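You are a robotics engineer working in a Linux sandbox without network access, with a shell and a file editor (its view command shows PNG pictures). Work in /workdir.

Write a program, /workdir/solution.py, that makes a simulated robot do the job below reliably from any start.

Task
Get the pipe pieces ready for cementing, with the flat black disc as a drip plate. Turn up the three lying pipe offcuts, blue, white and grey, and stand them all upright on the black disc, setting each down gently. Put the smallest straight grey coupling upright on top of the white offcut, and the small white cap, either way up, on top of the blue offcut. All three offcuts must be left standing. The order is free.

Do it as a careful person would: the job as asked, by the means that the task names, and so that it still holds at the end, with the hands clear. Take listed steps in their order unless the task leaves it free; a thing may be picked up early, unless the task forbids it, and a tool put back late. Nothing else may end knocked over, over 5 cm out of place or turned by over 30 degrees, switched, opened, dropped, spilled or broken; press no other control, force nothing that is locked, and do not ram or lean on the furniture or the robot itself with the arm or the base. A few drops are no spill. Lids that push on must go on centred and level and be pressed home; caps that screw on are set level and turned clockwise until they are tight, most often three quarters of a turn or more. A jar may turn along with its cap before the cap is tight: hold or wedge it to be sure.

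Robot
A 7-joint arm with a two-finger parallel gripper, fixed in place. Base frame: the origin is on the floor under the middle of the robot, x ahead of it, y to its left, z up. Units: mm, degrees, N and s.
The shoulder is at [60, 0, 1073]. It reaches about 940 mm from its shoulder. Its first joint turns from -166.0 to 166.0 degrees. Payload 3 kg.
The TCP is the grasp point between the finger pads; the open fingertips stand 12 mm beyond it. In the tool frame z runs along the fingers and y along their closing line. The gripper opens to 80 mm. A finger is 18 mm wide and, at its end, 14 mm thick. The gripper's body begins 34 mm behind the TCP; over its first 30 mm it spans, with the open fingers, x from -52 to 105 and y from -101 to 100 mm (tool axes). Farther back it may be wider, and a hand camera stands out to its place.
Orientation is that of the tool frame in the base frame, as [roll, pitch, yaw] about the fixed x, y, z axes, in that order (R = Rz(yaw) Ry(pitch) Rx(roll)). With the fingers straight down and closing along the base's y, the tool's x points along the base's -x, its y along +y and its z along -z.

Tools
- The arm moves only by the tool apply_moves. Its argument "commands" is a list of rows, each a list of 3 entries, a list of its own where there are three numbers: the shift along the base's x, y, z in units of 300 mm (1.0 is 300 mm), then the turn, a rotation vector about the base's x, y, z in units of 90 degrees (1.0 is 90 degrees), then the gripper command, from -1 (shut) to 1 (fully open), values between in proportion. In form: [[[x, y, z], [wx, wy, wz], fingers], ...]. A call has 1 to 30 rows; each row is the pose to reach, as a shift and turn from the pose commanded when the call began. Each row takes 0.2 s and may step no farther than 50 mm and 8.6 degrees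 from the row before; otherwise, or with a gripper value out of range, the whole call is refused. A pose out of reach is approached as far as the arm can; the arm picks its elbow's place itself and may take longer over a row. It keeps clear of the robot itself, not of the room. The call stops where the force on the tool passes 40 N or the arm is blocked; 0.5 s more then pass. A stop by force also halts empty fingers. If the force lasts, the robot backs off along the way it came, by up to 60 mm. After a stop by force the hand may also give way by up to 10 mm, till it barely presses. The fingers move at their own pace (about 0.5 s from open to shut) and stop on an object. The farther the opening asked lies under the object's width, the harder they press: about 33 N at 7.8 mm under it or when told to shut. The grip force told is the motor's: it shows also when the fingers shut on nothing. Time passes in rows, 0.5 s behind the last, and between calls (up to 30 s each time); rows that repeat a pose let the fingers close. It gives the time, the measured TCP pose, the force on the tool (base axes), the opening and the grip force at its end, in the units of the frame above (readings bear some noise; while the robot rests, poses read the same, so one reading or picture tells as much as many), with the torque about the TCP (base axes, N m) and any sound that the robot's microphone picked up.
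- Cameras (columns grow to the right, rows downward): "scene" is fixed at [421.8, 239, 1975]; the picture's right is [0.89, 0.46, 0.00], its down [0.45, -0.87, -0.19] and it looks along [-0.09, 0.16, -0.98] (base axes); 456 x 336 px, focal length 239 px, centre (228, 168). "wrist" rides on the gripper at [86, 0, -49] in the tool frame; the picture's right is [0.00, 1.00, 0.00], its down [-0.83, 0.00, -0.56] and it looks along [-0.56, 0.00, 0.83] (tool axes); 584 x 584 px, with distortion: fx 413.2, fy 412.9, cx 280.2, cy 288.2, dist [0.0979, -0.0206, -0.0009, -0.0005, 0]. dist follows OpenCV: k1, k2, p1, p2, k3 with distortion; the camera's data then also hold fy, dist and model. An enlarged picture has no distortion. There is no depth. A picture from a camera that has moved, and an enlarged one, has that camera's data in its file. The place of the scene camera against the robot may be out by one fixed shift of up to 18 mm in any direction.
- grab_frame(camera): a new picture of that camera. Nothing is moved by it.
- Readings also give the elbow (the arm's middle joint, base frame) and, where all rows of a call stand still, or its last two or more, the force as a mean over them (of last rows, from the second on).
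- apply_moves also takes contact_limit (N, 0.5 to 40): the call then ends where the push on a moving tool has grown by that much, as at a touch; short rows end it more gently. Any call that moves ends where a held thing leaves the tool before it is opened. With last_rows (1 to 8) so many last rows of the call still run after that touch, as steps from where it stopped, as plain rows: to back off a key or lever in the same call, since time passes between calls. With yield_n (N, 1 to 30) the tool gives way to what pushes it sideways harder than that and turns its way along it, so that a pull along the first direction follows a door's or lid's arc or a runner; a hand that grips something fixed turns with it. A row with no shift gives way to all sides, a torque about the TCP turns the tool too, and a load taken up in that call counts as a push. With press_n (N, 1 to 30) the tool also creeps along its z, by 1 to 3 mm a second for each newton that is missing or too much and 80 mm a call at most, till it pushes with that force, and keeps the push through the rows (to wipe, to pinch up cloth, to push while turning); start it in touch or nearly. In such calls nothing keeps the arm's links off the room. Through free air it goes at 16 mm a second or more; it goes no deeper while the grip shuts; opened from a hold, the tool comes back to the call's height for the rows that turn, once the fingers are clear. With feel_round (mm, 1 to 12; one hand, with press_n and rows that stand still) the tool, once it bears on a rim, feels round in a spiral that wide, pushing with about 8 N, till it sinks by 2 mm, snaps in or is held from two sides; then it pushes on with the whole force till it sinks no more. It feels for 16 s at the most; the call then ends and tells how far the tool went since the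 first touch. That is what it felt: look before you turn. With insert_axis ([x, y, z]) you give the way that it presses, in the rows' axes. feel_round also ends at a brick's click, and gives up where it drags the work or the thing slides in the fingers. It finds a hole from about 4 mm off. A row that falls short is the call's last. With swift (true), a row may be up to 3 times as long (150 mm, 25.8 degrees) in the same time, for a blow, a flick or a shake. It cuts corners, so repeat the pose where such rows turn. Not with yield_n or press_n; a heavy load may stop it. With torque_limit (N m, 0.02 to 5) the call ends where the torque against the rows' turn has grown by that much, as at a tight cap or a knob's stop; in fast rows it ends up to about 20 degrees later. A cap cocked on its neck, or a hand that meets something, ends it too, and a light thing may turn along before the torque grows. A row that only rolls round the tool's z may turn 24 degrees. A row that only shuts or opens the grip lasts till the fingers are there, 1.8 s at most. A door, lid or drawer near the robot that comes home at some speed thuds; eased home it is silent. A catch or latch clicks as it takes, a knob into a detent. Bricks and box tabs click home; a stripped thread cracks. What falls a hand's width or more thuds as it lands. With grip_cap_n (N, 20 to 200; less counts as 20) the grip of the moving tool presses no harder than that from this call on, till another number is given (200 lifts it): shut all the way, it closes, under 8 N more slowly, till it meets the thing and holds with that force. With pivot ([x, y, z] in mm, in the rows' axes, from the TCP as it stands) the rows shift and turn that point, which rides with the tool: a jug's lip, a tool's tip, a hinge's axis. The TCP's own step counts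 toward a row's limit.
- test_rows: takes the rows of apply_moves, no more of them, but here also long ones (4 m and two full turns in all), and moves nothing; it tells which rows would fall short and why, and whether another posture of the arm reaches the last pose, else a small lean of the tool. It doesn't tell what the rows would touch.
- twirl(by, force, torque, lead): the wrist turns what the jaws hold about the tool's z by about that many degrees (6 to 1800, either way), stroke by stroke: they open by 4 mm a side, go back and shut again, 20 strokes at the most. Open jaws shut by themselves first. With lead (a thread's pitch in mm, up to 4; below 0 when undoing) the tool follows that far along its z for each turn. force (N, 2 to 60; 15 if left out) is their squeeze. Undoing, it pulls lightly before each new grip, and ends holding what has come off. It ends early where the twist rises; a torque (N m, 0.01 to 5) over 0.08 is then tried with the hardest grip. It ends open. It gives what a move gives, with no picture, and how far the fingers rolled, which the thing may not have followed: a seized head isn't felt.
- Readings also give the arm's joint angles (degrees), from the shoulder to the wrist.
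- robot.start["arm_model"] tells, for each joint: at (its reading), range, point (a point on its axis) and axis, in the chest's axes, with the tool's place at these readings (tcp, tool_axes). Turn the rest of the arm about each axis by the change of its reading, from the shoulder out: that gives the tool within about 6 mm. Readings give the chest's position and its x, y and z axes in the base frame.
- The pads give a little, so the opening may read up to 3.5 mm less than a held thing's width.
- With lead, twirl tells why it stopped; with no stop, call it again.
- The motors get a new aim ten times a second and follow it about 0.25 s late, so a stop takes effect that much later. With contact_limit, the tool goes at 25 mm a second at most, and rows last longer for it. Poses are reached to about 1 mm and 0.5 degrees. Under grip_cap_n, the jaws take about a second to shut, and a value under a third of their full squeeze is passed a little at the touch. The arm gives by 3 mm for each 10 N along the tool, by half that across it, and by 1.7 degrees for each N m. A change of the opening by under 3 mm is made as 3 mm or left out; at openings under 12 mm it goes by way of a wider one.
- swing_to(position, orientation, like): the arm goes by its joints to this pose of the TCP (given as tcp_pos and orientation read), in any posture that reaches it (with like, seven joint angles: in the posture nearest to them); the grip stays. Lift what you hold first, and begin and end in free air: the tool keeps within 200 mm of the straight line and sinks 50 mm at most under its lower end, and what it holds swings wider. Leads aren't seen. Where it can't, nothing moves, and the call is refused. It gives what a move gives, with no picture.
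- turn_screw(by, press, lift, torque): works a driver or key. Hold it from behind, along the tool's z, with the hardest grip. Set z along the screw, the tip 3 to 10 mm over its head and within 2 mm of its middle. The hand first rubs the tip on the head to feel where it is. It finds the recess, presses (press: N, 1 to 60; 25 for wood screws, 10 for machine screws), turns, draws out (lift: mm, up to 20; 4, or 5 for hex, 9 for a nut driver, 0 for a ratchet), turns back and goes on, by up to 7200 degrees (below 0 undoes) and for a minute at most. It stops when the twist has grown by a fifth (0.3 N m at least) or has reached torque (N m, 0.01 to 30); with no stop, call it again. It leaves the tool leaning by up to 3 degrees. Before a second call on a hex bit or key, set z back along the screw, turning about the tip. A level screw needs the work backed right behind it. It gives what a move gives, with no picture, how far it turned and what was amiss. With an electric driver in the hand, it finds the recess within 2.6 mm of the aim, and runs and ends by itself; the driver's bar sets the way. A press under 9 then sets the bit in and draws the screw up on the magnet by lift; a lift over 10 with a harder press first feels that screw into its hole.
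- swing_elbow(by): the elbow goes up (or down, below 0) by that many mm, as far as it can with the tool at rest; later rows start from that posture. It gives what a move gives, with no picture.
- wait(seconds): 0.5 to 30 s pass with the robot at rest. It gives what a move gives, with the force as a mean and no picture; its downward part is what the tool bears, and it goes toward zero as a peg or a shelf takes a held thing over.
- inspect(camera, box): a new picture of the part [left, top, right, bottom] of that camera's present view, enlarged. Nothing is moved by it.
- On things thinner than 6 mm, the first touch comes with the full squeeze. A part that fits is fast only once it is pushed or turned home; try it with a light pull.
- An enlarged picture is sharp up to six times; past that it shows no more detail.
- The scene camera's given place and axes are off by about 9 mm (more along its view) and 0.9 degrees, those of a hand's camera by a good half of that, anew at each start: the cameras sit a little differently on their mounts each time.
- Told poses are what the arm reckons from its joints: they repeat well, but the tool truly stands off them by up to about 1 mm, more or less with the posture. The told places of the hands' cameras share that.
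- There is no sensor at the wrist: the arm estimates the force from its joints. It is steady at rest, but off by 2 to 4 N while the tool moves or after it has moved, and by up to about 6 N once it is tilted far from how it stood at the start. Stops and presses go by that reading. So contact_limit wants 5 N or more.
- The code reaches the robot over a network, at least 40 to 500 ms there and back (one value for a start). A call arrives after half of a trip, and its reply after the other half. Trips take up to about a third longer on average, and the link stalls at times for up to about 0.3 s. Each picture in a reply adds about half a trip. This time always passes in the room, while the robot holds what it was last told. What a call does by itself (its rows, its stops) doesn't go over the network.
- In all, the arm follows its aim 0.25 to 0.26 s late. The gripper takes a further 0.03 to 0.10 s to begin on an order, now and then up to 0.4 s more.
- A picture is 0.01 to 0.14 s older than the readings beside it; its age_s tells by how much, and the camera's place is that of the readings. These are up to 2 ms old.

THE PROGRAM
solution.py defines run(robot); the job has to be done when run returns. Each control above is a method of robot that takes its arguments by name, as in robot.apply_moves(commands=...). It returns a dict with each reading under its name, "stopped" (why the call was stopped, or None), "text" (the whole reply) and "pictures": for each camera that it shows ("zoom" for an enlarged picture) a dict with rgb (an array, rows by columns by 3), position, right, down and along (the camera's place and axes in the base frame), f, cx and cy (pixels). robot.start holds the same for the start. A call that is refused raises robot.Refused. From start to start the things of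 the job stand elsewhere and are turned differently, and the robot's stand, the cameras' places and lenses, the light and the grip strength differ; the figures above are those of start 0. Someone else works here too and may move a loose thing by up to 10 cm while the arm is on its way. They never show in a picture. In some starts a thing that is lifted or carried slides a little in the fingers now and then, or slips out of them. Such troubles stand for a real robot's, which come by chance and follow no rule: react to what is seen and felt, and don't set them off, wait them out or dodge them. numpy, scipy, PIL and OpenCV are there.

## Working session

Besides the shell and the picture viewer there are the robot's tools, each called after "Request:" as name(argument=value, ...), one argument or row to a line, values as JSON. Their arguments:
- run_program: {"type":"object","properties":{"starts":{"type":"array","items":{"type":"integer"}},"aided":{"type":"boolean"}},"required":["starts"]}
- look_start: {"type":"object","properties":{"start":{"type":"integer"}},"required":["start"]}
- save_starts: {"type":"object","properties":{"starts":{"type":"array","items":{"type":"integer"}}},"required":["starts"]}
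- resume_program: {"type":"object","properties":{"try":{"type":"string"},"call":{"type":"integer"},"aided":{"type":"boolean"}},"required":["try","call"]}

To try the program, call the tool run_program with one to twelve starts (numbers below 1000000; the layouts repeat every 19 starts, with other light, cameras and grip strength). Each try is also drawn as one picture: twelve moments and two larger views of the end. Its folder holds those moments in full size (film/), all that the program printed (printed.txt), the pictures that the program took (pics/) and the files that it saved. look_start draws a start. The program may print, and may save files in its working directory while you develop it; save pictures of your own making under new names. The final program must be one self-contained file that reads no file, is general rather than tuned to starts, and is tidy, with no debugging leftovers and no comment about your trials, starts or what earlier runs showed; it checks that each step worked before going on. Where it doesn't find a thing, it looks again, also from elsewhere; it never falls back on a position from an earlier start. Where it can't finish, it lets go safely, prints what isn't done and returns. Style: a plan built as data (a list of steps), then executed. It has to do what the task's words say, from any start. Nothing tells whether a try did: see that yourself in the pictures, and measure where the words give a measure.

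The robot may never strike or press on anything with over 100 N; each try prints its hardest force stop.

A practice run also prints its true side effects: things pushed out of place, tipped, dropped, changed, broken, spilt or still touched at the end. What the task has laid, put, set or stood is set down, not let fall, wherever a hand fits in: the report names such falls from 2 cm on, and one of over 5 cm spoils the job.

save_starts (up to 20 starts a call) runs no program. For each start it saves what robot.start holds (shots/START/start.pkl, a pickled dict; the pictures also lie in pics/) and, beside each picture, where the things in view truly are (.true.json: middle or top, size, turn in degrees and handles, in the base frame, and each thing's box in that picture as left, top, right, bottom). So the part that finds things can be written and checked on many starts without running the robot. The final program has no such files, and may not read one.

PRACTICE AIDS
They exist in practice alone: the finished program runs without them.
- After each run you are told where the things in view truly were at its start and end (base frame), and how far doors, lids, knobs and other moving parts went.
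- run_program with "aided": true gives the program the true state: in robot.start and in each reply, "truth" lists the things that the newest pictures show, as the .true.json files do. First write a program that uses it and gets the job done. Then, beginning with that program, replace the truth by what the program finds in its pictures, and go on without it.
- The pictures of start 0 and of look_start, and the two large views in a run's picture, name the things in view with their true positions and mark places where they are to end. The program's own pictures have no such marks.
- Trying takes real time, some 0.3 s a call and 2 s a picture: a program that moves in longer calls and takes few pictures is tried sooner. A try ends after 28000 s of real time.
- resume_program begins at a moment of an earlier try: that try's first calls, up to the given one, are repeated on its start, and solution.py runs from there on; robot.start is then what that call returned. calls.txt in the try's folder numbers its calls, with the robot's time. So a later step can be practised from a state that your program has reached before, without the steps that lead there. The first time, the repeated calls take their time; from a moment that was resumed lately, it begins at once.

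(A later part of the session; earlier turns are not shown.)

```bash
cd /workdir; cat dev/p3_picture.py dev/p4_vision.py
```

```text
# --------------------------------------------------------------------------- pictures

def sample(image, pixels):
    """Interpolated image values at an array of pixel places."""
    count = pixels[..., 0].size
    maps = np.resize(pixels.astype(np.float32), (count // 1024 + 1, 1024, 2))
    values = cv2.remap(image, maps, None, cv2.INTER_LINEAR, borderMode=cv2.BORDER_REPLICATE)
    return values.reshape(-1, *image.shape[2:])[:count].reshape(pixels.shape[:-1] + image.shape[2:])


def smooth(image, sigma):
    return cv2.GaussianBlur(image, (0, 0), sigma)


class Picture:
    """A picture with its camera; `hand` is the tool's (origin, axes, opening) if it rides on it."""

    def __init__(self, data, hand=None):
        self.data, self.hand = data, hand
        self.told_origin = np.array(data["position"]) if hand is None else hand[0] + hand[1] @ CAMERA_PLACE
        told = np.c_[data["right"], data["down"], data["along"]]
        self.told_axes = Rotation.from_matrix(told).as_matrix()
        self.size = np.array(data["rgb"].shape[1::-1])
        self.slope_cache = {}
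        self.correct(np.zeros(6))

    def correct(self, mount):
        """Apply the camera's mounting error: a shift and a turn in its own axes."""
        self.origin = self.told_origin + self.told_axes @ mount[:3]
        self.axes = self.told_axes @ Rotation.from_rotvec(mount[3:], degrees=True).as_matrix()

    def project(self, points):
        local = (points - self.origin) @ self.axes
        depth = np.maximum(local[..., 2], 1.0)
        a, b = np.clip(local[..., 0] / depth, -1.6, 1.6), np.clip(local[..., 1] / depth, -1.6, 1.6)
        k1, k2, p1, p2 = self.data.get("dist", np.zeros(5))[:4]
        r2 = a * a + b * b
        grow = 1 + (k1 + k2 * r2) * r2 + 2 * (p1 * b + p2 * a)
        return np.stack([self.data["cx"] - 0.5 + self.data["f"] * (a * grow + p2 * r2),
                         self.data["cy"] - 0.5 + self.data.get("fy", self.data["f"]) * (b * grow + p1 * r2)], -1)

    def cover(self, mask, points):
        points = points[(points - self.origin) @ self.axes[:, 2] > 5]
        if len(points) > 2:
            cv2.fillConvexPoly(mask, cv2.convexHull(self.project(points).round().astype(np.int32)), 0)

    @cached_property
    def open_view(self):
        """1 where the room shows, 0 at the border and behind the fingers."""
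        mask = np.zeros(self.size[::-1], np.float32)
        mask[3:-3, 3:-3] = 1
        if self.hand is not None:
            origin, axes, opening = self.hand
            finger = FINGER[:, :3] * 1.1 + (0, opening / 2 + 1, 0)
            for side in (1, -1):
                self.cover(mask, origin + finger * (1, side, 1) @ axes.T)
        return mask

    def view_past(self, tubes):
        """The open view without what these tubes hide."""
        mask = self.open_view.copy()
        for tube in tubes:
            self.cover(mask, tube.skin(1.0))
        return mask

    def shows(self, pixels):
        return sample(self.open_view, pixels) > 0.99

    @cached_property
    def tones(self):
        """Log brightness and warmth (red over blue), whose steps do not depend on the exposure."""
        r, g, b = np.log(self.data["rgb"].astype(np.float32) + 12).transpose(2, 0, 1)
        return np.dstack([(r + g + b) / 3, 3 * smooth(r - b, 1.0)])

    def slopes(self, blur):
        """Change of brightness and warmth per pixel, rightward and downward."""
        if blur not in self.slope_cache:
            down, right = np.gradient(smooth(self.tones, blur), axis=(0, 1))
            self.slope_cache[blur] = np.dstack([right, down]) * (2.5 * blur)
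        return self.slope_cache[blur]


def find_bench(pictures, near=None):
    """The bench by its two long edges: the floor before it is warmer, the wall behind it lighter."""
    if near is None:
        yaws, fronts, reach, top = np.arange(-120, 120, 1.5), np.arange(200, 620, 8.0), 18, BENCH_HEIGHT
    else:
        yaws, fronts, reach, top = near.yaw + np.arange(-3, 3.1, 0.2), near.front + np.arange(-40, 41, 2.0), 4, near.top
    edges = ((0.0, 1, -0.54), (BENCH_DEPTH, 0, 0.7))      # depth, tone and its step toward the wall
    votes = np.zeros((len(yaws), len(fronts)))
    for (i, yaw), picture, (depth, tone, step) in itertools.product(enumerate(yaws), pictures, edges):
        line = Bench(yaw, depth, top).point(fronts[:, None], np.arange(-700, 700, 12.0))
        before, behind = (picture.project(line + way * heading(yaw)) for way in (-reach, reach))
        change = (sample(picture.tones, behind) - sample(picture.tones, before))[..., tone] / step
        votes[i] += (np.clip(change, 0, 1) ** 2 * picture.shows(before) * picture.shows(behind)).sum(1)
    i, j = np.unravel_index(votes.argmax(), votes.shape)
    return Bench(yaws[i], fronts[j], top)


# --------------------------------------------------------------------------- fitting models to edges

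NEAR_END, FAR_END = slice(-30), slice(-30, -20)          # among the pieces of an outline


@dataclass(frozen=True)
class Fit:
    """How well edges bear a tube out (0 to 1), overall and at its weaker end, and its share in view."""
    tube: Tube
    support: float
    ends: float
    share: float

    def shows(self, share):
        """Whether so much of the outline is in view; of a wide ring, less will do."""
        return self.share * max(1.0, self.tube.kind.radius / 36) > share

    @property
    def good(self):
        """Enough for a thing that was expected here."""
        return self.support > 0.42 and self.shows(0.35) and (self.tube.upright or self.ends > 0.33)

    @property
    def clear(self):
        """Enough for a thing that might be anywhere."""
        return self.good and self.support > 0.53 and self.shows(0.6)


def outline(kind, centres, axes, eye):
    """Pieces of the edges that tubes show to the eye: their middles, and the way along each."""
    radius, half = 0.988 * kind.radius, kind.length / 2
    along = ((eye - centres) * axes).sum(-1, keepdims=True)
    axes, along = axes * np.where(along < 0, -1, 1), np.abs(along)
    across = eye - centres - along * axes + 1e-3
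    limb = np.arccos(np.minimum(radius / np.linalg.norm(across, axis=-1, keepdims=True), 1))
    count = 24 if kind.radius < 50 else 72
    circle, spread = np.linspace(-np.pi, np.pi, count, endpoint=False), np.linspace(-0.9, 0.9, 10)
    open_end, step = along > half, 2 * np.pi / count
    parts = [  # height, radius, angle from the eye's side, length round the tube and length along it
        (half, radius, circle, radius * step * (open_end | (np.abs(circle) < limb)), 0.0),
        (half, 0.988 * kind.bore, circle, kind.bore * step * open_end, 0.0),
        (-half, radius, limb * spread, radius * limb / 5, 0.0),
        (half * spread, radius, limb, 0.0, half / 5 * (limb > 0)),
        (half * spread, radius, -limb, 0.0, half / 5 * (limb > 0)),
    ]
    parts = [np.broadcast_arrays(*part, limb)[:5] for part in parts]
    height, out, angle, round_it, along_it = np.concatenate(parts, axis=-1)[..., None]
    axes, front = axes[:, None], unit(across)[:, None]
    side, cos, sin = np.cross(axes, front), np.cos(angle), np.sin(angle)
    return (centres[:, None] + height * axes + out * (cos * front + sin * side),
            round_it * (cos * side - sin * front) + along_it * axes)


def edge_support(picture, points, ways, blur, view):
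    """For each piece: how clear an edge runs along it, its weight, and whether it is in view."""
    pixels = picture.project(points)
    run = picture.project(points + 0.1 * ways) - pixels
    length = np.linalg.norm(run, axis=-1)
    right, down = (run / (length[..., None] + 1e-9)).transpose(2, 0, 1)[..., None]
    slopes = sample(picture.slopes(blur), pixels)
    crossing = np.linalg.norm(slopes[..., :2] * down - slopes[..., 2:] * right, axis=-1)
    running = np.linalg.norm(slopes[..., :2] * right + slopes[..., 2:] * down, axis=-1)
    return crossing / (crossing + 2 * running + 0.12), np.sqrt(length), sample(view, pixels)


def evidence(support, weight, seen, counted=1.0):
    """Mean support of the counted pieces; a hidden one gets as much as a chance edge would."""
    weight = weight * counted
    return (weight * (seen * support + (1 - seen) * 0.25)).sum(1) / (weight.sum(1) + 1e-9)


def best_fit(judge, count):
    """The `count` numbers in -1..1 that judge(tries, blur) rates highest, bred from the best of many."""
    random = np.random.default_rng(0)
    tries = random.uniform(-1, 1, (150 * count ** 2, count))
    tries[::4] *= 0.25
    for blur in (3.0, 3.0, 2.0, 2.0, 1.4, 1.4, 1.0, 1.0, 1.0):
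        best = tries[np.argsort(-judge(tries, blur))[:24]]
        a, b, c = best[random.integers(24, size=(3, 60 * count))]
        tries = np.clip(np.vstack([best, a + random.uniform(0.2, 1.0, (len(a), 1)) * (b - c)]), -1, 1)
    return best[:1]


def fit_tube(picture, guess, moves, view, doubt=0.0):
    """Fit a tube to the edges. Each move is a largest (shift, turn), and costs `doubt` in full."""
    moves = np.array([np.r_[shift, turn] for shift, turn in moves])

    def moved(amounts):
        change = amounts @ moves
        return guess.centre + change[:, :3], Rotation.from_rotvec(change[:, 3:], degrees=True).apply(guess.axis)

    def pieces(amounts, blur):
        return edge_support(picture, *outline(guess.kind, *moved(amounts), picture.origin), blur, view)

    counted = pieces(np.zeros((1, len(moves))), 1.0)[2]
    best = best_fit(lambda tries, blur: evidence(*pieces(tries, blur), counted) - doubt * np.abs(tries).sum(1),
                    len(moves))
    (centre,), (axis,) = moved(best)
    (support,), (weight,), (seen,) = pieces(best, 1.0)
    share = weight * seen / (weight.sum() + 1e-9)
    ends = [support[end] @ share[end] / share[end].sum() for end in (NEAR_END, FAR_END) if share[end].sum() > 0.05]
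    return Fit(replace(guess, centre=centre, axis=axis), support @ share / max(share.sum(), 1e-3),
               min(ends, default=0.0), share.sum())


def refit(picture, tube, reach, view):
    """Fit a tube that rests within `reach` of where it was."""
    moves = [(reach * heading(0.0), STILL), (reach * heading(90.0), STILL)]
    return fit_tube(picture, tube, moves + [(STILL, 8 * UP)] * (not tube.upright), view)


def has_its_colour(picture, tube, view, bench_warmth):
    """Whether the face that the tube turns to the camera has the colour of its kind."""
    if tube.kind == DISC:
        return True
    toward = unit(picture.origin - tube.top)
    if tube.upright and toward[2] > 0.5:
        points = tube.top + (tube.kind.radius + tube.kind.bore) / 2 * heading(np.arange(0.0, 360, 15))
    else:
        points = np.linspace(tube.foot, tube.top, 12)[1:-1] + 0.9 * tube.kind.radius * toward
    pixels = picture.project(points)
    pixels = pixels[sample(view, pixels) > 0.5]
    if len(pixels) < 3:
        return False
    brightness, warmth = np.median(sample(picture.tones, pixels), axis=0) - (4.8, bench_warmth - 0.3)
    paleness = brightness + 1.5 * warmth
    return {"blue": warmth < -1.2, "white": paleness > -0.15,
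            "grey": -1.2 < warmth < 0.17 and paleness < 0.2}[tube.kind.colour]


def fit_load(picture, held):
    """Fit the held thing; that it has slid or swung round the pads is believed only on clear signs."""
    origin, axes, _ = picture.hand
    tube, closing = held.in_base(origin, axes), axes[:, 1]
    across = np.cross(closing, tube.axis)
    firm = [(2 * way, STILL) for way in (tube.axis, across, closing)]
    loose = [(min(20, tube.kind.length / 2) * tube.axis, STILL), (6 * across, STILL), firm[2],
             (np.radians(20) * np.cross(closing, tube.centre - origin), 20 * closing)]
    near, far = (fit_tube(picture, tube, moves, picture.open_view, 0.02) for moves in (firm, loose))
    fit = far if far.support > near.support + 0.05 else near
    if fit.ends < 0.3:
        loose[0] = (0.6 * tube.kind.length * tube.axis, STILL)
        anywhere = fit_tube(picture, tube, loose, picture.open_view, 0.02)
        fit = anywhere if anywhere.ends > 0.45 and anywhere.support > fit.support + 0.08 else fit
    return replace(fit, tube=fit.tube.in_tool(origin, axes))


def print_side(picture, tube, view):
    """1 if a coupling's bright print shows on the half that its axis points to, -1 if on the other, else 0."""
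    normals, heights = tube.normals(2)[:, None], np.arange(-18.0, 18.1, 0.5)
    wall = tube.centre + tube.kind.radius * normals + heights[:, None] * tube.axis
    pixels = picture.project(wall)
    brightness = sample(smooth(picture.tones[..., 0], 0.8), pixels)
    marks = cv2.morphologyEx(brightness, cv2.MORPH_TOPHAT, np.ones((1, 17), np.uint8))     # glare runs lengthwise
    in_view = sample(view, pixels) * ((unit(picture.origin - wall) * normals).sum(-1) > 0.4)
    sides = np.sign(heights) * (np.abs(np.abs(heights) - PRINT_HEIGHT) <= 3)
    amount = (np.clip(marks / 0.15 - 0.6, 0, 1) * in_view * sides).sum()
    return int(np.sign(amount)) if abs(amount) > 45 else 0


def solve_mount(sightings, height):
    """From (picture, middle in camera axes) pairs: the camera's mounting error, the middle, and the misfit."""
    def errors(x):
        rows = [x[:3] / 8, x[3:6] / 0.5, (x[8:] - height) / 2]
        for picture, seen in sightings:
            picture.correct(x[:6])
            ray, off = unit(seen), (x[6:] - picture.origin) @ picture.axes - seen
            rows += [np.cross(ray, off) / 0.3, [ray @ off / (0.006 * seen[2])]]
        return np.concatenate(rows)

    picture, seen = sightings[0]
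    fit = least_squares(errors, np.r_[np.zeros(6), picture.origin + picture.axes @ seen])
    return fit.x[:6], fit.x[6:], np.abs(errors(fit.x)).max()


# --------------------------------------------------------------------------- searching the bench

def edge_map(views, area, step):
    """Edges seen on a level grid, as complex numbers whose angle is twice the edge's direction."""
    total, count = 0.0, 0.0
    for picture, view in views:
        pixels = picture.project(area)
        down, across = np.gradient(smooth(sample(picture.tones, pixels), 1.0), axis=(0, 1))
        way, seen = across - 1j * down, sample(view, pixels)
        total = total + seen * (way ** 2).sum(-1) / ((np.abs(way) ** 2).sum(-1) + 0.002 * step)
        count = count + seen
    return total / np.maximum(count, 1)


def circle_line(radius):
    points = radius * np.exp(2j * np.pi * np.arange(0, 1, 0.1 / radius))
    return points, 1j * points / radius


def polygon_line(corners):
    points = np.concatenate([np.linspace(a, b, int(abs(b - a)), endpoint=False)
                             for a, b in zip(corners, np.roll(corners, -1))])
    ways = np.roll(points, -1) - points
    return points, ways / np.abs(ways)


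def box_line(half):
    return polygon_line(np.array([1, -1, -1, 1]) * half[0] + 1j * np.array([1, 1, -1, -1]) * half[1])


def match_lines(views, room, height, lines, turns, step, count):
    """The `count` best (place, direction) matches of level lines at this height over the ground."""
    bench = room.bench
    area = bench.point(np.arange(-20.0, BENCH_DEPTH, step)[:, None], np.arange(-850.0, 850, step))
    coarse = area[::8, ::8] + height * UP
    seen = np.flatnonzero(np.any([picture.shows(picture.project(coarse)) for picture, _ in views], axis=(0, 1)))
    if len(seen) < 2:
        return []
    area = area[:, 8 * seen[0]:8 * seen[-1]]
    area[..., 2] = room.ground(area) + height
    edges = edge_map(views, area, step)
    points, ways = map(np.concatenate, zip(*lines))
    size, scores = int(np.abs(points).max() / step) + 2, []
    for turn in np.exp(1j * np.radians(turns)):
        cells = np.round(size * (1 + 1j) - points * turn / step)
        kernel = np.zeros((2 * size + 1, 2 * size + 1), np.complex64)
        np.add.at(kernel, (cells.real.astype(int), cells.imag.astype(int)), np.conj(ways * turn) ** 2 / len(ways))
        scores.append(fftconvolve(edges, kernel, mode="same").real)
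    best = np.max(scores, axis=0)
    peaks = np.argwhere((best == maximum_filter(best, int(24 / step))) & (best > 0.15))
    peaks = peaks[np.argsort(-best[tuple(peaks.T)])[:count]]
    return [(area[i, j], bench.yaw + turns[np.argmax([score[i, j] for score in scores])]) for i, j in peaks]


def search(picture, kind, room, view):
    """Fits of the thing wherever the picture hints at it, standing or lying."""
    views, guesses = [(picture, view)], []
    rings = [circle_line(kind.radius), circle_line(kind.bore)]
    for top, _ in match_lines(views, room, kind.length, rings, [0.0], 1.2, 3):
        guesses.append(Tube(kind, top - UP * kind.length / 2, UP))
    if kind != DISC:
        box = [box_line((kind.length / 2, kind.radius))]
        for centre, turn in match_lines(views, room, FLAT * kind.radius, box, np.arange(0.0, 180, 6), 2.5, 3):
            guesses.append(Tube(kind, centre, heading(turn)))
    return [refit(picture, guess, 5 if guess.upright else 10, view) for guess in guesses]


def candidates(pictures, kinds, room, hiding=()):
    """Fits of these things in the right colours and clear of the `hiding` tubes, the best first."""
    fits = []
    for picture in pictures:
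        view = picture.view_past(hiding)
        fits += [fit for kind in kinds for fit in search(picture, kind, room, view)
                 if fit.good and room.bench.depth(fit.tube.centre) > 0
                 and not any(fit.tube.overlaps(tube) for tube in hiding)
                 and has_its_colour(picture, fit.tube, view, room.warmth)]
    return sorted(fits, key=lambda fit: -fit.support)


def assign(fits):
    """One tube of each kind, no two in one place."""
    found = {}
    for fit in fits:
        if fit.clear and not any(fit.tube.overlaps(tube) for tube in found.values()):
            found.setdefault(fit.tube.kind, fit.tube)
    return found


def find_elbows(pictures, room):
    """The arms of the elbows that lie in the tray."""
    arms = []
    for kind in ELBOW_ARMS:
        side, far = kind.radius, kind.length - kind.radius
        shape = polygon_line(np.array([far - side * 1j, far + side * 1j, side + side * 1j, side + far * 1j,
                                       -side + far * 1j, -side, -0.7 * (side + side * 1j), -side * 1j]))
        known = arms + [tube for tube in room.tubes.values() if tube.upright]
        views = [(picture, picture.view_past(known)) for picture in pictures
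                 if picture.shows(picture.project(room.tray.centre[None]))[0]]
        matches = match_lines(views, room, FLAT * side, [shape], np.arange(0.0, 360, 6), 2.5, 6) if views else []
        for bend, turn in [match for match in matches if room.tray.beyond(match[0], TRAY_INSIDE) < -side][:1]:
            arms += [Tube(kind, bend + (far - side) / 2 * way, way) for way in heading(turn + np.array([0.0, 90.0]))]
    return arms


def find_tray(pictures, room):
    """The tray by the two edges of its rim, or None."""
    lines = [box_line(TRAY_INSIDE), box_line(TRAY_OUTSIDE)]
    views = [(picture, picture.open_view) for picture in pictures]
    points, ways = (np.concatenate(part)[::12] for part in zip(*lines))
    for centre, yaw in match_lines(views, Room(room.bench), TRAY_RIM, lines, np.arange(0.0, 180, 2.5), 3.0, 1):
        def judge(tries, blur):
            ahead, left = (heading(yaw + 3 * tries[:, 2] + turn)[:, None] for turn in (0, 90))
            places, runs = (part.real[:, None] * ahead + part.imag[:, None] * left for part in (points, ways))
            places = places + (centre + tries * (8, 8, 0))[:, None]
            return sum(evidence(*edge_support(picture, places, runs, 1.5 * blur, view)) for picture, view in views)

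        best = best_fit(judge, 3)
        return Tray(centre + best[0] * (8, 8, 0) - TRAY_RIM * UP, yaw + 3 * best[0, 2])
```

```bash
cd /workdir; cat dev/p5_hand.py dev/p6_scout.py
```

```text
# --------------------------------------------------------------------------- moving the hand

class Hand:
    """The robot's hand: where it is, what it holds, and the calls that move it."""

    def __init__(self, robot):
        self.robot = robot
        self.opening = FULL_OPENING
        self.held = None                # in the tool frame
        self.dropped = None             # in the base frame, as it left the fingers
        self.mount = np.zeros(6)
        joints = robot.start["joint angles"]
        self.pose = posed(STILL, joints[0] - joints[6], 0)
        self.read(robot.start, self.pose)

    def read(self, reply, aim):
        self.latest = None
        self.origin = np.array(reply["tcp_pos"], float)
        self.axes = Rotation.from_euler("xyz", reply["orientation"], degrees=True).as_matrix()
        self.width, self.joints = reply["grip_width"], np.array(reply["joint angles"])
        azimuth = nearest_turn(bearing(self.axes[:, 1]) - 90, (self.pose[3] + aim[3]) / 2)
        tilt = np.degrees(np.arctan2(-self.axes[2, 0], -self.axes[2, 2]))
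        self.pose = posed(self.origin, azimuth, tilt, np.degrees(np.arcsin(self.axes[2, 1])))

    @property
    def shape(self):
        return hand_shape(self.opening if self.held is None else self.width, self.held)

    @property
    def load(self):
        """What is held, as a list of tubes in the base frame."""
        return [] if self.held is None else [self.held.in_base(self.origin, self.axes)]

    def rows(self, poses):
        turns = Rotation.from_matrix(tool_axes(poses) @ self.axes.T).as_rotvec(degrees=True)
        for before, turn in zip(turns, turns[1:]):
            if np.linalg.norm(turn - before) > 180:         # past half a turn: keep going the same way
                turn -= 360 * unit(turn)
        fingers = 2 * self.opening / FULL_OPENING - 1
        return [[((pose[:3] - self.origin) / 300).tolist(), (turn / 90).tolist(), fingers]
                for pose, turn in zip(poses, turns)]

    def call(self, control, aim, **arguments):
        """Use a control; tells why it stopped, if it did, and notices a lost load."""
        try:
            reply = control(**arguments)
        except self.robot.Refused as refusal:
            raise Unreachable(f"the robot refused a move ({refusal})") from refusal
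        self.read(reply, aim)
        if self.held is not None and self.width < 2 * self.held.kind.radius - 8:
            (self.dropped,), self.held = self.load, None
            raise Knock(f"the {self.dropped.kind.name} is no longer in the fingers")
        return reply["stopped"]

    def send(self, rows, aim, **limits):
        return self.call(self.robot.apply_moves, aim, commands=rows, **limits)

    def raise_elbow(self):
        """Undo the elbow's sideways drift, as the planned arm has it on top."""
        if abs(self.joints[2]) > 30:
            self.call(self.robot.swing_elbow, self.pose, by=300)

    def change_posture(self, joints):
        """Swing the arm into the posture nearest to these joint angles; the hand ends where it is."""
        angles = Rotation.from_matrix(self.axes).as_euler("xyz", degrees=True)
        stopped = self.call(self.robot.swing_to, self.pose, position=self.origin.tolist(),
                            orientation=angles.tolist(), like=joints.tolist())
        if stopped:
            raise Knock(f"the arm was stopped ({stopped})")

    def can_follow(self, path):
        poses = sampled(path, 400.0, 40.0)[1:]
        return len(poses) > 30 or "would fall short" not in self.robot.test_rows(commands=self.rows(poses))

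    def follow(self, path, pace=1.0):
        """Go along a path, easing in and out of each leg."""
        pace *= 1.0 if self.held is None else 0.7
        stops = sampled([self.pose, *path[1:]], 800 * pace, 100.0)
        for a, b in zip(stops, stops[1:]):
            steps = stretch(a, b, 36 * pace, 6.5 * pace)
            if steps < 0.02 and len(stops) > 2:
                continue
            count = int(steps) + 3
            speed = np.minimum(np.minimum(np.arange(count), np.arange(count)[::-1]) + 1, 3)
            parts = np.cumsum(speed) / speed.sum()
            stopped = self.send(self.rows(a + np.outer(parts, b - a)), b)
            if stopped:
                raise Knock(f"the arm was stopped ({stopped})")
            if stretch(self.pose, b, 6.0, 3.0) > 1:
                raise Trouble("the arm fell short of a pose")
            if steps > 4:
                self.raise_elbow()

    def settle_at(self, pose):
        """A short, slow move, repeated till the pose is met closely."""
        for _ in range(2):
            if stretch(self.pose, pose, 1.0, 0.8) < 1:
                break
            self.follow([self.pose, pose], 0.5)
        if stretch(self.pose, pose, 2.5, 2.0) > 1:
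            raise Trouble("the arm fell short of a pose")

    def feel_toward(self, pose, limit, step):
        """Go straight to the pose, but stop at a touch; tells whether there was one."""
        count = min(int(stretch(self.pose, pose, step, 1.0)) + 1, 30)
        poses = np.linspace(self.pose, pose, count + 1)[1:]
        return bool(self.send(self.rows(poses), pose, contact_limit=limit))

    def set_fingers(self, opening):
        if opening != self.opening:
            self.opening = opening
            self.send([[[0, 0, 0], [0, 0, 0], 2 * opening / FULL_OPENING - 1]] * 2, self.pose)

    def picture(self):
        """What the hand camera shows; one picture serves until the next move."""
        if self.latest is None:
            self.call(self.robot.wait, self.pose, seconds=0.5)
            data = self.robot.grab_frame(camera="wrist")["pictures"]["wrist"]
            self.latest = Picture(data, (self.origin, self.axes, self.width))
        self.latest.correct(self.mount)
        return self.latest


# --------------------------------------------------------------------------- finding things

CLOSE, WIDE = 250.0, 420.0                               # distances to look from
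FREE_AIR = (120.0, 250.0)                                # from the bench's front edge and top
SURVEY_STOPS = (-420.0, -140.0, 140.0, 420.0)            # along the bench
CALIBRATION_VIEWS = ((260, 0, -60), (150, 34, -60), (150, 0, 50), (150, 34, 150))    # distance, slant, azimuth


class Scout:
    """Takes the hand through the room, and keeps up with what its camera shows there."""

    def __init__(self, robot):
        self.hand = Hand(robot)
        first = [Picture(data) for data in robot.start["pictures"].values()]
        self.room = Room(replace(find_bench(first), doubt=60.0))
        self.planner = Planner(Arm(robot.start), self.room)

    def go_to(self, goals):
        """Go to the first of these poses that there is a way to."""
        hand = self.hand
        for path in filter(hand.can_follow, self.planner.routes(hand.pose, hand.joints, goals, hand.shape)):
            hand.follow(path)
            return path[-1]
        raise Unreachable("found no clear way")

    @property
    def planned_joints(self):
        return self.planner.arm.solve(self.hand.pose[None])[1][0]

    @property
    def flipped(self):
        """Whether the wrist or the shoulder has strayed out of the posture that moves are planned in."""
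        return np.abs(self.hand.joints - self.planned_joints).max() > 90

    def travel(self, goals):
        """Go to one of the poses; a flipped arm with an empty hand is first swung back, where the air is free."""
        hand, bench = self.hand, self.room.bench
        if hand.held is None and self.flipped:
            aside, tilt = np.array(list(itertools.product((0, -150, 150), (0, -20, 20, -40, 40)))).T
            places = bench.point(FREE_AIR[0], bench.along(hand.origin) + aside, FREE_AIR[1])
            poses = posed(places, hand.pose[3], hand.pose[4] + tilt)
            with suppress(Unreachable):
                self.go_to(poses[ranked(self.planner.strain(poses) + np.abs(aside) / 150 + np.abs(tilt) / 40)])
                if self.flipped:
                    hand.change_posture(self.planned_joints)
        return self.go_to(goals)

    def look_at(self, target, distance, slant=0.0, azimuth=None):
        """A picture of the target, past whatever is held."""
        hand = self.hand
        shape, sides = (hand_shape(FULL_OPENING), (0.0,)) if hand.held is None else (hand.shape, (-0.38, 0.38))
        azimuth = hand.pose[3] if azimuth is None else azimuth
        self.travel(self.planner.viewpoints(target, distance, slant, azimuth, shape, sides))
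        if hand.held is None:
            hand.set_fingers(FULL_OPENING)
        return hand.picture()

    def look_closely(self, tube, azimuth=None):
        if tube.upright and tube.kind != DISC:
            return self.look_at(tube.top, CLOSE, 22.0, azimuth)
        return self.look_at(tube.centre, CLOSE + tube.kind.radius, 0.0, azimuth)

    def another_azimuth(self, target):
        choices = self.planner.azimuths(target)[4:-4]
        return self.planner.random.choice(choices[np.abs(choices - self.hand.pose[3]) > 60])

    def survey(self):
        """Map the bench, the tray and the things, and measure how the hand camera is mounted."""
        room, self.hand.mount = self.room, np.zeros(6)
        pictures = [self.look_at(room.bench.point(250.0, along), WIDE) for along in SURVEY_STOPS]
        room.warmth = np.median([np.median(picture.tones[..., 1][picture.open_view > 0]) for picture in pictures])
        self.map_furniture(pictures, 25.0)
        room.tubes = assign(candidates(pictures, (CAP, WHITE), room))
        self.find(CAP)
        self.calibrate(room.tubes[CAP])
        for picture in pictures:
            picture.correct(self.hand.mount)
        self.map_furniture(pictures, 0.0)
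        room.tubes = assign(candidates(pictures, KINDS, room, [room.tubes[CAP]])) | {CAP: room.tubes[CAP]}
        if COUPLING in room.tubes and room.tubes[COUPLING].upright:
            room.tubes[COUPLING] = replace(room.tubes[COUPLING], way=1)
        room.elbows = find_elbows(pictures, room)
        room.tubes = {kind: tube for kind, tube in room.tubes.items() if not any(map(tube.overlaps, room.elbows))}
        places = room.bench.along(np.array([room.tray.centre] + [tube.centre for tube in room.tubes.values()]))
        room.span = places.min(), places.max()

    def map_furniture(self, pictures, doubt):
        room = self.room
        room.bench = replace(find_bench(pictures, room.bench), doubt=doubt + 10)
        tray = find_tray(pictures, room)
        if tray is None:
            raise Trouble("the tray was not found")
        room.tray = replace(tray, doubt=doubt / 2)

    def calibrate(self, tube):
        """Find the camera's mounting error from how one thing seems to shift between views."""
        ahead, height, sightings = bearing(tube.centre - self.planner.arm.shoulder), tube.centre[2], []
        for distance, slant, turn in CALIBRATION_VIEWS:
            picture = self.look_at(tube.centre, distance, slant, ahead + turn)
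            fit = fit_tube(picture, tube, [(18 * way, STILL) for way in np.eye(3)], picture.open_view)
            sightings.append((picture, (fit.tube.centre - picture.origin) @ picture.axes))
            mount, centre, misfit = solve_mount(sightings, height)
            if not fit.good or misfit > 4:
                raise Trouble("the views for the camera's calibration disagree")
            self.hand.mount, tube = mount, replace(tube, centre=centre)
        self.room.note(replace(tube, centre=np.r_[centre[:2], height]))

    def certain_tubes(self):
        room = self.room
        tubes = [tube for kind, tube in room.tubes.items() if kind not in room.doubtful | {DISC}]
        return tubes + room.elbows + self.hand.load

    def view_of(self, picture, tube):
        """The part of the picture in which nothing known stands before this thing."""
        def distance(other):
            return np.linalg.norm(other.centre - picture.origin)

        view = picture.view_past([other for other in self.certain_tubes() if other.kind != tube.kind
                                  and (tube.kind == DISC or distance(other) < distance(tube))])
        for wall in self.room.tray.walls_between(picture.origin, tube.centre):
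            picture.cover(view, wall)
        return view

    def sight(self, picture, tube, reach, strict=False):
        """Whether the thing is within `reach` of this place, where it is then noted; None if out of view."""
        view = self.view_of(picture, tube)
        fit = refit(picture, tube, reach, view)
        if not fit.shows(0.35):
            return None
        if ((fit.clear if strict else fit.good) and has_its_colour(picture, fit.tube, view, self.room.warmth)
                and not any(fit.tube.overlaps(arm) for arm in self.room.elbows)):
            self.room.note(fit.tube)
            return True
        return False

    def views_for(self, kind):
        """Pictures of where the thing was last, of its surroundings, and then of the whole bench."""
        room, last = self.room, self.room.tubes.get(kind)
        looks = []
        if last is not None:
            looks += [lambda: self.look_closely(last),
                      lambda: self.look_closely(last, self.another_azimuth(last.centre)),
                      lambda: self.look_at(last.centre, WIDE, 0.0, self.another_azimuth(last.centre))]
        places = room.bench.point(np.array([[130.0], [380.0]]), np.arange(-600.0, 501, 220)).reshape(-1, 3)
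        near = self.hand.origin if last is None else last.centre
        looks += [partial(self.look_at, place, 0.8 * WIDE) for place in sorted(places, key=partial(apart, near))]
        for look in looks:
            try:
                yield look()
            except Unreachable:
                continue

    def find(self, kind):
        """Get a close look at the thing, searching ever wider if it is not where it was."""
        room, last, rejected = self.room, self.room.tubes.get(kind), []
        room.doubtful |= {kind} | {other for other in TOP_DOWN if kind != DISC and room.stands_on(other, kind)}
        for picture in self.views_for(kind):
            for other in TOP_DOWN:
                if other in room.doubtful and other in room.tubes:
                    self.sight(picture, room.tubes[other], 20 if other == kind else 6, strict=True)
            if kind not in room.doubtful:
                return
            fits = candidates([picture], room.doubtful, room, self.certain_tubes())
            tube = assign([fit for fit in fits if fit.tube.kind != kind
                           or not any(fit.tube.overlaps(other) for other in rejected)]).get(kind)
            if tube is not None:
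                if last is not None and last.upright and tube.upright and abs(last.centre[2] - tube.centre[2]) < 8:
                    tube = replace(tube, way=last.way)      # shifted, not fallen
                room.tubes[kind] = tube
                for _ in range(2):
                    if self.sight(self.look_closely(tube, self.another_azimuth(tube.centre)), tube, 20, strict=True):
                        return
                rejected.append(tube)
        raise Missing(f"the {kind.name} was not found")

    def approach(self, kind, goals):
        """Go to one of the poses beside the thing, and make sure that it is still there."""
        hand, room = self.hand, self.room
        opening, before = hand.opening, room.tubes[kind]
        goal = self.travel(goals)
        if hand.held is None and self.flipped:
            self.travel(goal[None])
        if self.sight(hand.picture(), before, 8) is False:
            self.find(kind)
            after = room.tubes[kind]
            if np.linalg.norm(after.centre - before.centre) > 5 or abs(after.axis @ before.axis) < 0.99:
                raise Trouble(f"the {kind.name} has moved")
            hand.set_fingers(opening)
            self.travel(goal[None])
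        return goal

    def read_way_up(self, kind):
        """Tell a fallen coupling's ends apart by its print, looking at one side after another."""
        hand, room, tube = self.hand, self.room, self.room.tubes[kind]
        poses = self.planner.viewpoints(tube.centre, 150.0, 48.0, hand.pose[3], hand_shape(FULL_OPENING))
        eyes = poses[:, :3] + tool_axes(poses) @ CAMERA_PLACE
        new_sides = unit(eyes - tube.centre) @ tube.normals(8).T > 0.48
        with suppress(Unreachable):
            while new_sides.any() and room.tubes[kind].unread:
                gain = new_sides.sum(1)
                pose = self.travel(poses[ranked(np.where(gain > 0, np.linspace(0, 8, len(gain)) - gain, np.inf))])
                new_sides[:, new_sides[(poses == pose).all(1).argmax()]] = False
                hand.set_fingers(FULL_OPENING)
                picture = hand.picture()
                if self.sight(picture, room.tubes[kind], 4):
                    tube = room.tubes[kind]
                    room.tubes[kind] = replace(tube, way=print_side(picture, tube, self.view_of(picture, tube)))
```

```bash
cd /workdir; cat dev/p7_job.py
```

```text
# --------------------------------------------------------------------------- doing the job

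MOST_MISHAPS = 12                                        # for any one thing
ELBOW_ROOM = 140.0                                       # things this close may bar the way to another

# Leans for taking a thing, in groups; the most wished first.
TO_TURN_UP = (42, 46, 38, 52, 58), (-60,)
ONTO_DISC = (35, 45, 20), (-35,)
OUT_OF_TRAY = (-15, 8, 0), (-30, -38), (16, 25, 35)
ONTO_OFFCUT = (-38, -30, -45), (-15, 8, 0), (16, 25, 35)
TO_LAY_DOWN = ((46, -58, 39),)
TO_SHIFT_STANDING = ((8, 0, 16, -15, -25, 25, -35, 35, -45),)
TO_SHIFT_LYING = ((90, 75, 62, -75, 50, -62),)


class Job(Scout):
    """Works through a plan, always from what the room is seen to be like."""

    def __init__(self, robot, plan):
        super().__init__(robot)
        self.plan = plan
        self.mishaps = Counter()
        self.failed_poses = []
        self.blank_readings = 0

    # ---- choosing how to take a thing and where to put it

    def places_on_base(self, step):
        """Where the thing's middle may go, and a cost for each place; the cheapest first."""
        base, rise = self.room.tubes[step.base], UP * step.thing.length / 2
        if step.base != DISC:
            return (base.top + rise)[None], np.zeros(1)
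        ahead = bearing(base.centre - self.planner.arm.shoulder)
        wished = {other.thing: base.top + other.spot[0] * heading(ahead) + other.spot[1] * heading(ahead + 90)
                  for other in self.plan if other.base == DISC and not self.is_done(other)}
        feet = np.vstack([wished.pop(step.thing)] + [base.top + out * heading(ahead + np.arange(0.0, 360, 600 / out))
                                                     for out in (15, 30, 48)])
        free = self.free_around(feet + 12 * UP, step.thing, DISC)
        cost = np.linalg.norm(feet - feet[0], axis=1) / 12 + np.maximum(48 - free, 0) / 2
        for spot in wished.values():
            cost += np.maximum(64 - np.linalg.norm(feet - spot, axis=1), 0) / 4
        best = ranked(np.where(free > 30, cost, np.inf))
        return feet[best] + rise, cost[best]

    def places_on_bench(self, tube, upright):
        """Free places on the bench near the thing, to put it down and take it anew."""
        room = self.room
        feet = room.bench.point(np.arange(110.0, 300, 45)[:, None], np.arange(*room.span, 40)).reshape(-1, 3)
        free = self.free_around(feet + 3 * UP, tube.kind) - (0 if upright else tube.kind.length / 2)
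        reach = np.linalg.norm((feet - self.planner.arm.shoulder)[:, :2], axis=1)
        cost = (np.linalg.norm((feet - tube.centre)[:, :2], axis=1) / 200 + np.abs(reach - 600) / 200
                + np.maximum(120 - free, 0) / 15)
        best = ranked(np.where(free > 45, cost, np.inf))[:12]
        return feet[best] + UP * (tube.kind.length / 2 if upright else tube.kind.radius * FLAT), cost[best]

    def free_around(self, points, *ignored):
        """Distance from the points to the tray and to the other things."""
        free = [tube.distance(points) for kind, tube in self.room.tubes.items() if kind not in ignored]
        return np.min(free + [self.room.tray.beyond(points, TRAY_OUTSIDE)], axis=0)

    def failures(self, poses):
        """How often a pose like each of these has been tried in vain."""
        return np.array([sum(stretch(pose, failed, 15, 15) < 1 for failed in self.failed_poses) for pose in poses])

    def ways_to_place(self, held, places, upright, slack=0.0):
        """(middle, azimuth) pairs for setting the held thing down, the best first."""
        places, shape = list(zip(*places)), hand_shape(release_opening(held.kind)) - (0, 0, 0, slack)
        for first in range(0, len(places), 8):
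            centres, azimuths, costs = map(np.array, zip(*[
                (centre, azimuth, cost) for centre, cost in places[first:first + 8]
                for azimuth in self.planner.azimuths(centre)]))
            poses = place_poses(held, centres, azimuths, upright)
            costs = costs + self.planner.rate(standoff(poses), poses, shape) + self.failures(poses)
            if np.isfinite(costs).any():
                return [(centres[i], azimuths[i]) for i in ranked(costs)]
        return []

    def ways_to_pick(self, tube, grip):
        """Poses for taking the thing in this grip, the best first; those that failed twice are left out."""
        poses = pick_poses(tube, grip, self.planner.azimuths(tube.centre, 7.5))
        cost = self.planner.rate(shifted(poses, HOVER * UP), poses, hand_shape(grip.opening))
        failures = self.failures(poses)
        cost += np.where(failures < 2, failures, np.inf) + np.abs(poses[:, 3] - self.hand.pose[3]) / 1000
        return poses[ranked(cost)]

    def choose_grip(self, kind, step=None):
        """A grip and poses that take the thing to its base or, failing that, aside; None if there are none."""
        room, tube = self.room, self.room.tubes[kind]
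        options = []                                        # leans, places and whether it ends upright
        if tube.upright and tube.way < 0:
            options.append((TO_LAY_DOWN, self.places_on_bench(tube, False), False))
        elif tube.unread:                                   # all its sides show once it stands free
            options.append((TO_SHIFT_STANDING if tube.upright else TO_TURN_UP, self.places_on_bench(tube, True), True))
        elif step is not None and self.is_ready(step.base):
            leans = (TO_TURN_UP if not tube.upright else ONTO_DISC if step.base == DISC
                     else OUT_OF_TRAY if room.tray.holds(tube.centre) else ONTO_OFFCUT)
            options.append((leans, self.places_on_base(step), True))
        options.append((TO_SHIFT_STANDING if tube.upright else TO_SHIFT_LYING,
                        self.places_on_bench(tube, tube.upright), tube.upright))
        for leans, places, upright in options:
            for grip in (grip for group in leans for grip in grips(kind, group)):
                poses = self.ways_to_pick(tube, grip)
                with room.without(kind):
                    if len(poses) and self.ways_to_place(as_held(tube, grip, poses[0, :3], tool_axes(poses[0])),
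                                                         places, upright):
                        return grip, poses
        return None

    def choose_askew_grip(self, tube):
        """A grip and poses that get a short, lying thing out of where no square grip fits; None if there are none."""
        if not tube.upright and tube.kind.length < 50:
            for opening, lean in itertools.product((42.0, 50.0, 58.0), TO_SHIFT_LYING[0]):
                grip = Grip(lean, tube.kind.length / 2, opening, askew=True)
                poses = self.ways_to_pick(tube, grip)
                if len(poses):
                    return grip, poses
        return None

    def strokes(self, tube):
        """Free strokes along the ground that give the thing more room, the best first."""
        room = self.room
        pulls = room.tray.yaw + np.arange(0.0, 360, 9) if tube.upright else bearing(tube.axis) + np.arange(0.0, 360, 90)
        strokes = np.vstack([length * heading(pulls) for length in (26.0, 42.0, 60.0)])
        skin, cost = tube.skin(), np.full(len(strokes), np.inf)
        with room.without(DISC):
            for i, stroke in enumerate(strokes):
                swept = skin[skin[:, 2] > tube.centre[2]] + np.linspace(STILL, stroke, 8)[1:, None]
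                gain = room.crowding(tube.centre) - room.crowding(tube.centre + stroke)
                if gain > 0.01 and room.distances(swept).min() > 1.5 and room.bench.depth(swept[-1]).min() > 10:
                    cost[i] = np.linalg.norm(stroke) / 1500 - gain
        return strokes[ranked(cost)]

    def choose_rake(self, tube):
        """Poses to begin in, a stroke, whether the fingers go on top for want of room behind, and their opening."""
        planner = self.planner
        with self.room.without(tube.kind):
            for on_top, stroke, opening in itertools.product((False, True), self.strokes(tube), (FULL_OPENING, 0.0)):
                shape = hand_shape(opening)
                poses = rake_poses(tube, bearing(stroke), planner.azimuths(tube.centre).mean(), opening, on_top)
                for way in (STILL, stroke):
                    poses = poses[planner.gap(shifted(poses, way), shape[::9]) > 0]
                cost = sum(planner.rate(shifted(poses, way), poses, shape) for way in (HOVER * UP, stroke))
                if np.isfinite(cost).any():
                    cost += np.abs(poses[:, 4:]).sum(1) / 60 + self.failures(poses)
                    return poses[ranked(cost)], stroke + 3 * unit(stroke), on_top, opening
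        raise Trouble(f"found no way to take the {tube.kind.name}")

    # ---- picking and placing

    def take(self, kind, step=None, spared=()):
        """Pick the thing up. If there is no way to it, put aside what bars it, or get it into the open."""
        room = self.room
        for _ in range(5):
            laden = any(room.stands_on(other, kind) for other in TOP_DOWN)
            choice = None if laden else self.choose_grip(kind, step)
            if choice is not None:
                return self.pick(kind, *choice)
            gaps = {other: apart(tube.centre, room.tubes[kind].centre) for other, tube in room.tubes.items()
                    if other in TOP_DOWN and other not in (kind, DISC, *spared)}
            near = [other for other in sorted(gaps, key=gaps.get) if gaps[other] < ELBOW_ROOM]
            with room.without(*near):
                barred = near and self.choose_grip(kind)
            if barred:
                spared += (near[0],)
                self.find(near[0])
                self.take(near[0], None, spared + (kind,))
                if self.hand.held is not None:
                    self.put_aside()
            elif choice := self.choose_askew_grip(room.tubes[kind]):
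                self.pick(kind, *choice)
                return self.let_go()
            else:
                self.rake(kind)
            self.find(kind)
        raise Trouble(f"the {kind.name} is still out of the fingers' reach")

    def rake(self, kind):
        """Draw the thing with a fingertip to where there is more room round it."""
        hand, room = self.hand, self.room
        poses, stroke, on_top, opening = self.choose_rake(room.tubes[kind])
        self.failed_poses.append(poses[0])
        hand.set_fingers(opening)
        pose = shifted(self.approach(kind, shifted(poses, HOVER * UP)), -HOVER * UP)
        if hand.feel_toward(shifted(pose, 5 * on_top * UP), 6, 2.5):
            raise Knock(f"the hand met something over the {kind.name}")
        if on_top:
            hand.feel_toward(shifted(pose, -6 * UP), 5, 0.6)
            pose = shifted(hand.pose, -1.0 * UP)
        if hand.feel_toward(shifted(pose, stroke), 9, 2.5):
            raise Knock(f"the {kind.name} met something as it was drawn")
        room.tubes[kind] = replace(room.tubes[kind], centre=room.tubes[kind].centre + stroke)
        self.failed_poses.pop()
        back = shifted(hand.pose, 4 * UP if on_top else -2 * unit(stroke))
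        hand.follow([hand.pose, back, shifted(back, HOVER * UP)], 0.5)

    def pick(self, kind, grip, poses):
        hand, room = self.hand, self.room
        self.failed_poses.append(poses[0])
        hand.set_fingers(grip.opening)
        hover = self.approach(kind, shifted(poses, HOVER * UP))
        tube = room.tubes[kind]
        poses = pick_poses(tube, grip, hover[3] + np.array([-20.0, 0.0, 20.0]))
        pose = poses[np.abs(poses[:, 3] - hover[3]).argmin()]
        hand.settle_at(shifted(pose, 0.7 * HOVER * UP))
        if not hand.feel_toward(pose, 10, 5.0):
            hand.settle_at(pose)
        elif hand.pose[2] < pose[2] + 8:                    # the fingertips are on the ground already
            hand.settle_at(shifted(hand.pose, 2 * UP))
        else:
            raise Knock(f"the fingers met something over the {kind.name}")
        held = as_held(tube, grip, hand.origin, hand.axes)
        hand.set_fingers(0.0)
        if not -4.2 < hand.width - 2 * kind.radius < (kind.length if grip.askew else 4.2):
            hand.set_fingers(grip.opening)
            raise Knock(f"the fingers did not close on the {kind.name}")
        hand.held = held
        del room.tubes[kind]
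        self.failed_poses.pop()
        hand.follow([hand.pose, shifted(pose, 25 * UP)], 0.6)

    def measure_load(self):
        """See how the held thing sits now; the pads keep it centred along their closing line."""
        fit = fit_load(self.hand.picture(), self.hand.held)
        if fit.support > 0.4:
            leeway = np.array([np.inf, 2.0, np.inf])
            self.hand.held = replace(fit.tube, centre=np.clip(fit.tube.centre, -leeway, leeway))

    def set_down(self, places, upright, base=None):
        """Carry the held thing to one of the places, lower it till it touches, and let go."""
        hand, room, kind = self.hand, self.room, self.hand.held.kind
        self.measure_load()
        ways = self.ways_to_place(hand.held, places, upright) or self.ways_to_place(hand.held, places, upright, 2.5)
        if not ways:
            raise Unreachable(f"found no place for the {kind.name}")
        goals = standoff(place_poses(hand.held, *map(np.array, zip(*ways)), upright))
        if base is None:
            goal, shift = self.travel(goals), STILL
        else:
            before = room.tubes[base]
            goal = self.approach(base, goals)
            shift = room.tubes[base].centre - before.centre
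        centre, azimuth = ways[np.abs(goals - goal).sum(1).argmin()]
        centre = centre + shift
        self.failed_poses.append(place_poses(hand.held, [centre], [azimuth], upright)[0])
        for height in (13.0, 6.0):
            self.measure_load()
            (pose,) = place_poses(hand.held, [centre], [azimuth], upright)
            if self.planner.gap(pose[None], hand_shape(release_opening(kind)))[0] < -3.5:
                raise Trouble(f"the {kind.name} has slid too far in the fingers")
            hand.settle_at(shifted(pose, height * UP))
        if not hand.feel_toward(shifted(pose, -10 * UP), 5, 0.8):
            hand.follow([hand.pose, shifted(pose, 25 * UP)], 0.5)
            raise Knock(f"the {kind.name} met nothing to stand on")
        placed = Tube(kind, centre, UP if upright else heading(bearing(hand.load[0].axis)), hand.held.way)
        room.tubes[kind], hand.held = placed, None
        self.failed_poses.pop()
        room.doubtful.add(kind)
        hand.set_fingers(release_opening(kind))
        hand.follow([hand.pose, standoff(hand.pose)], 0.5)
        if self.sight(hand.picture(), placed, 5, strict=True):
            room.note(placed)

    def put_aside(self):
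        """Set the held thing on the bench: standing if it is held about upright or is to be read, else lying."""
        (tube,) = self.hand.load
        steep = tube.unread or (abs(tube.axis[2]) > (0.3 if tube.kind.length < 50 else 0.7) and tube.way >= 0)
        for upright in (steep, not steep):
            with suppress(Unreachable):
                return self.set_down(self.places_on_bench(tube, upright), upright)
        self.let_go()
        raise Knock(f"the {tube.kind.name} had to be put down askew")

    def let_go(self):
        """Lower the held thing, however it sits in the fingers, till it touches the bench, and leave it."""
        hand, room, kind = self.hand, self.room, self.hand.held.kind
        centres, costs = self.places_on_bench(hand.load[0], False)
        turns = np.array([0.0, -50.0, 50.0])
        poses = posed(np.repeat(centres, 3, axis=0) + 90 * UP, np.tile(hand.pose[3] + turns, len(centres)), *hand.pose[4:])
        poses[:, :3] -= tool_axes(poses) @ hand.held.centre
        with suppress(Unreachable):
            self.travel(poses[ranked((costs[:, None] + np.abs(turns) / 50).ravel() + self.planner.strain(poses))])
        while hand.pose[2] > room.bench.top and not hand.feel_toward(shifted(hand.pose, -40 * UP), 6, 2.0):
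            pass
        room.tubes[kind], hand.held = room.landed(hand.load[0]), None
        room.doubtful.add(kind)
        hand.set_fingers(hand.width + 13)
        hand.follow([hand.pose, standoff(hand.pose)], 0.5)

    # ---- working through the plan

    def is_done(self, step):
        return (self.room.stands_on(step.thing, step.base) and self.is_ready(step.base)
                and (not step.thing.marked or self.room.tubes[step.thing].way > 0))

    def is_ready(self, base):
        return all(self.is_done(step) for step in self.plan if step.thing == base)

    def next_step(self):
        """The first step that is open, can be tried and has not been given up."""
        return next((step for step in self.plan if not self.is_done(step) and self.is_ready(step.base)
                     and self.mishaps[step.thing] < MOST_MISHAPS), None)

    def do(self, step):
        hand, room = self.hand, self.room
        if step.base not in room.tubes:
            self.find(step.base)
        if hand.held is None:
            self.find(step.thing)
            if room.tubes[step.thing].unread:
                self.read_way_up(step.thing)
                self.blank_readings += room.tubes[step.thing].unread
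            if room.tubes[step.thing].unread and self.blank_readings > 3:
                print(f"The print on the {step.thing.name} does not show, so its way up is a guess.")
                room.tubes[step.thing] = replace(room.tubes[step.thing], way=1)
            if self.is_done(step):
                return
            self.take(step.thing, step)
        if hand.held is None:                               # it was only got into the open
            return
        if self.is_ready(step.base) and hand.held.way >= 0 and not hand.held.unread:
            with suppress(Unreachable):
                return self.set_down(self.places_on_base(step), True, step.base)
        self.mishaps[step.thing] += 1
        self.put_aside()

    def recover(self, trouble):
        """After a mishap: back away, and doubt whatever may have been knocked."""
        hand, room = self.hand, self.room
        if hand.dropped is not None:
            room.tubes[hand.dropped.kind] = room.landed(hand.dropped)
            room.doubtful.add(hand.dropped.kind)
            hand.dropped = None
        if isinstance(trouble, Knock):
            room.doubtful |= {kind for kind, tube in room.tubes.items()
                              if kind in TOP_DOWN and apart(tube.centre, hand.origin) < 150}
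        if self.planner.gap(hand.pose[None], hand.shape)[0] < 20:
            ways_out = [[hand.pose, away] for away in (shifted(hand.pose, 50 * UP), standoff(hand.pose))]
            with suppress(Trouble):
                hand.follow(max(ways_out, key=lambda path: self.planner.gap(sampled(path)[1:], hand.shape).min()), 0.5)

    def attempt(self, subject, action, *arguments):
        """Run one piece of work; a mishap is told, counted against its subject and recovered from."""
        try:
            action(*arguments)
            return True
        except Trouble as trouble:
            print(f"Trying again: {trouble}.")
            self.mishaps[subject] += trouble.weight
            self.recover(trouble)
            return False

    def work(self):
        hand, room = self.hand, self.room
        if not any(self.attempt(None, self.survey) for _ in range(4)):
            return
        reviewed = False
        for _ in range(MOST_MISHAPS * 12):
            step = self.next_step()
            in_doubt = [kind for kind in TOP_DOWN if kind in room.doubtful and self.mishaps[kind] < MOST_MISHAPS
                        and (step is None or kind != step.thing)]
            if in_doubt:
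                self.attempt(in_doubt[0], self.find, in_doubt[0])
            elif hand.held is not None and (step is None or step.thing != hand.held.kind or self.flipped):
                self.attempt(hand.held.kind, self.put_aside)
            elif step is not None:
                self.attempt(step.thing, self.do, step)
                reviewed = False
            elif not reviewed:
                room.doubtful |= set(TOP_DOWN)
                reviewed = True
            else:
                return


def run(robot):
    job = Job(robot, PLAN)
    try:
        job.work()
    except Exception as error:                              # whatever it was, leave the room safe
        print(f"Stopped early: {error!r}.")
    if job.hand.held is not None:
        with suppress(Trouble):
            job.let_go()
    for step in PLAN:
        if not job.is_done(step) or step.thing in job.room.doubtful:
            print(f"Not done: the {step.thing.name} is not seen standing on the {step.base.name}.")
```

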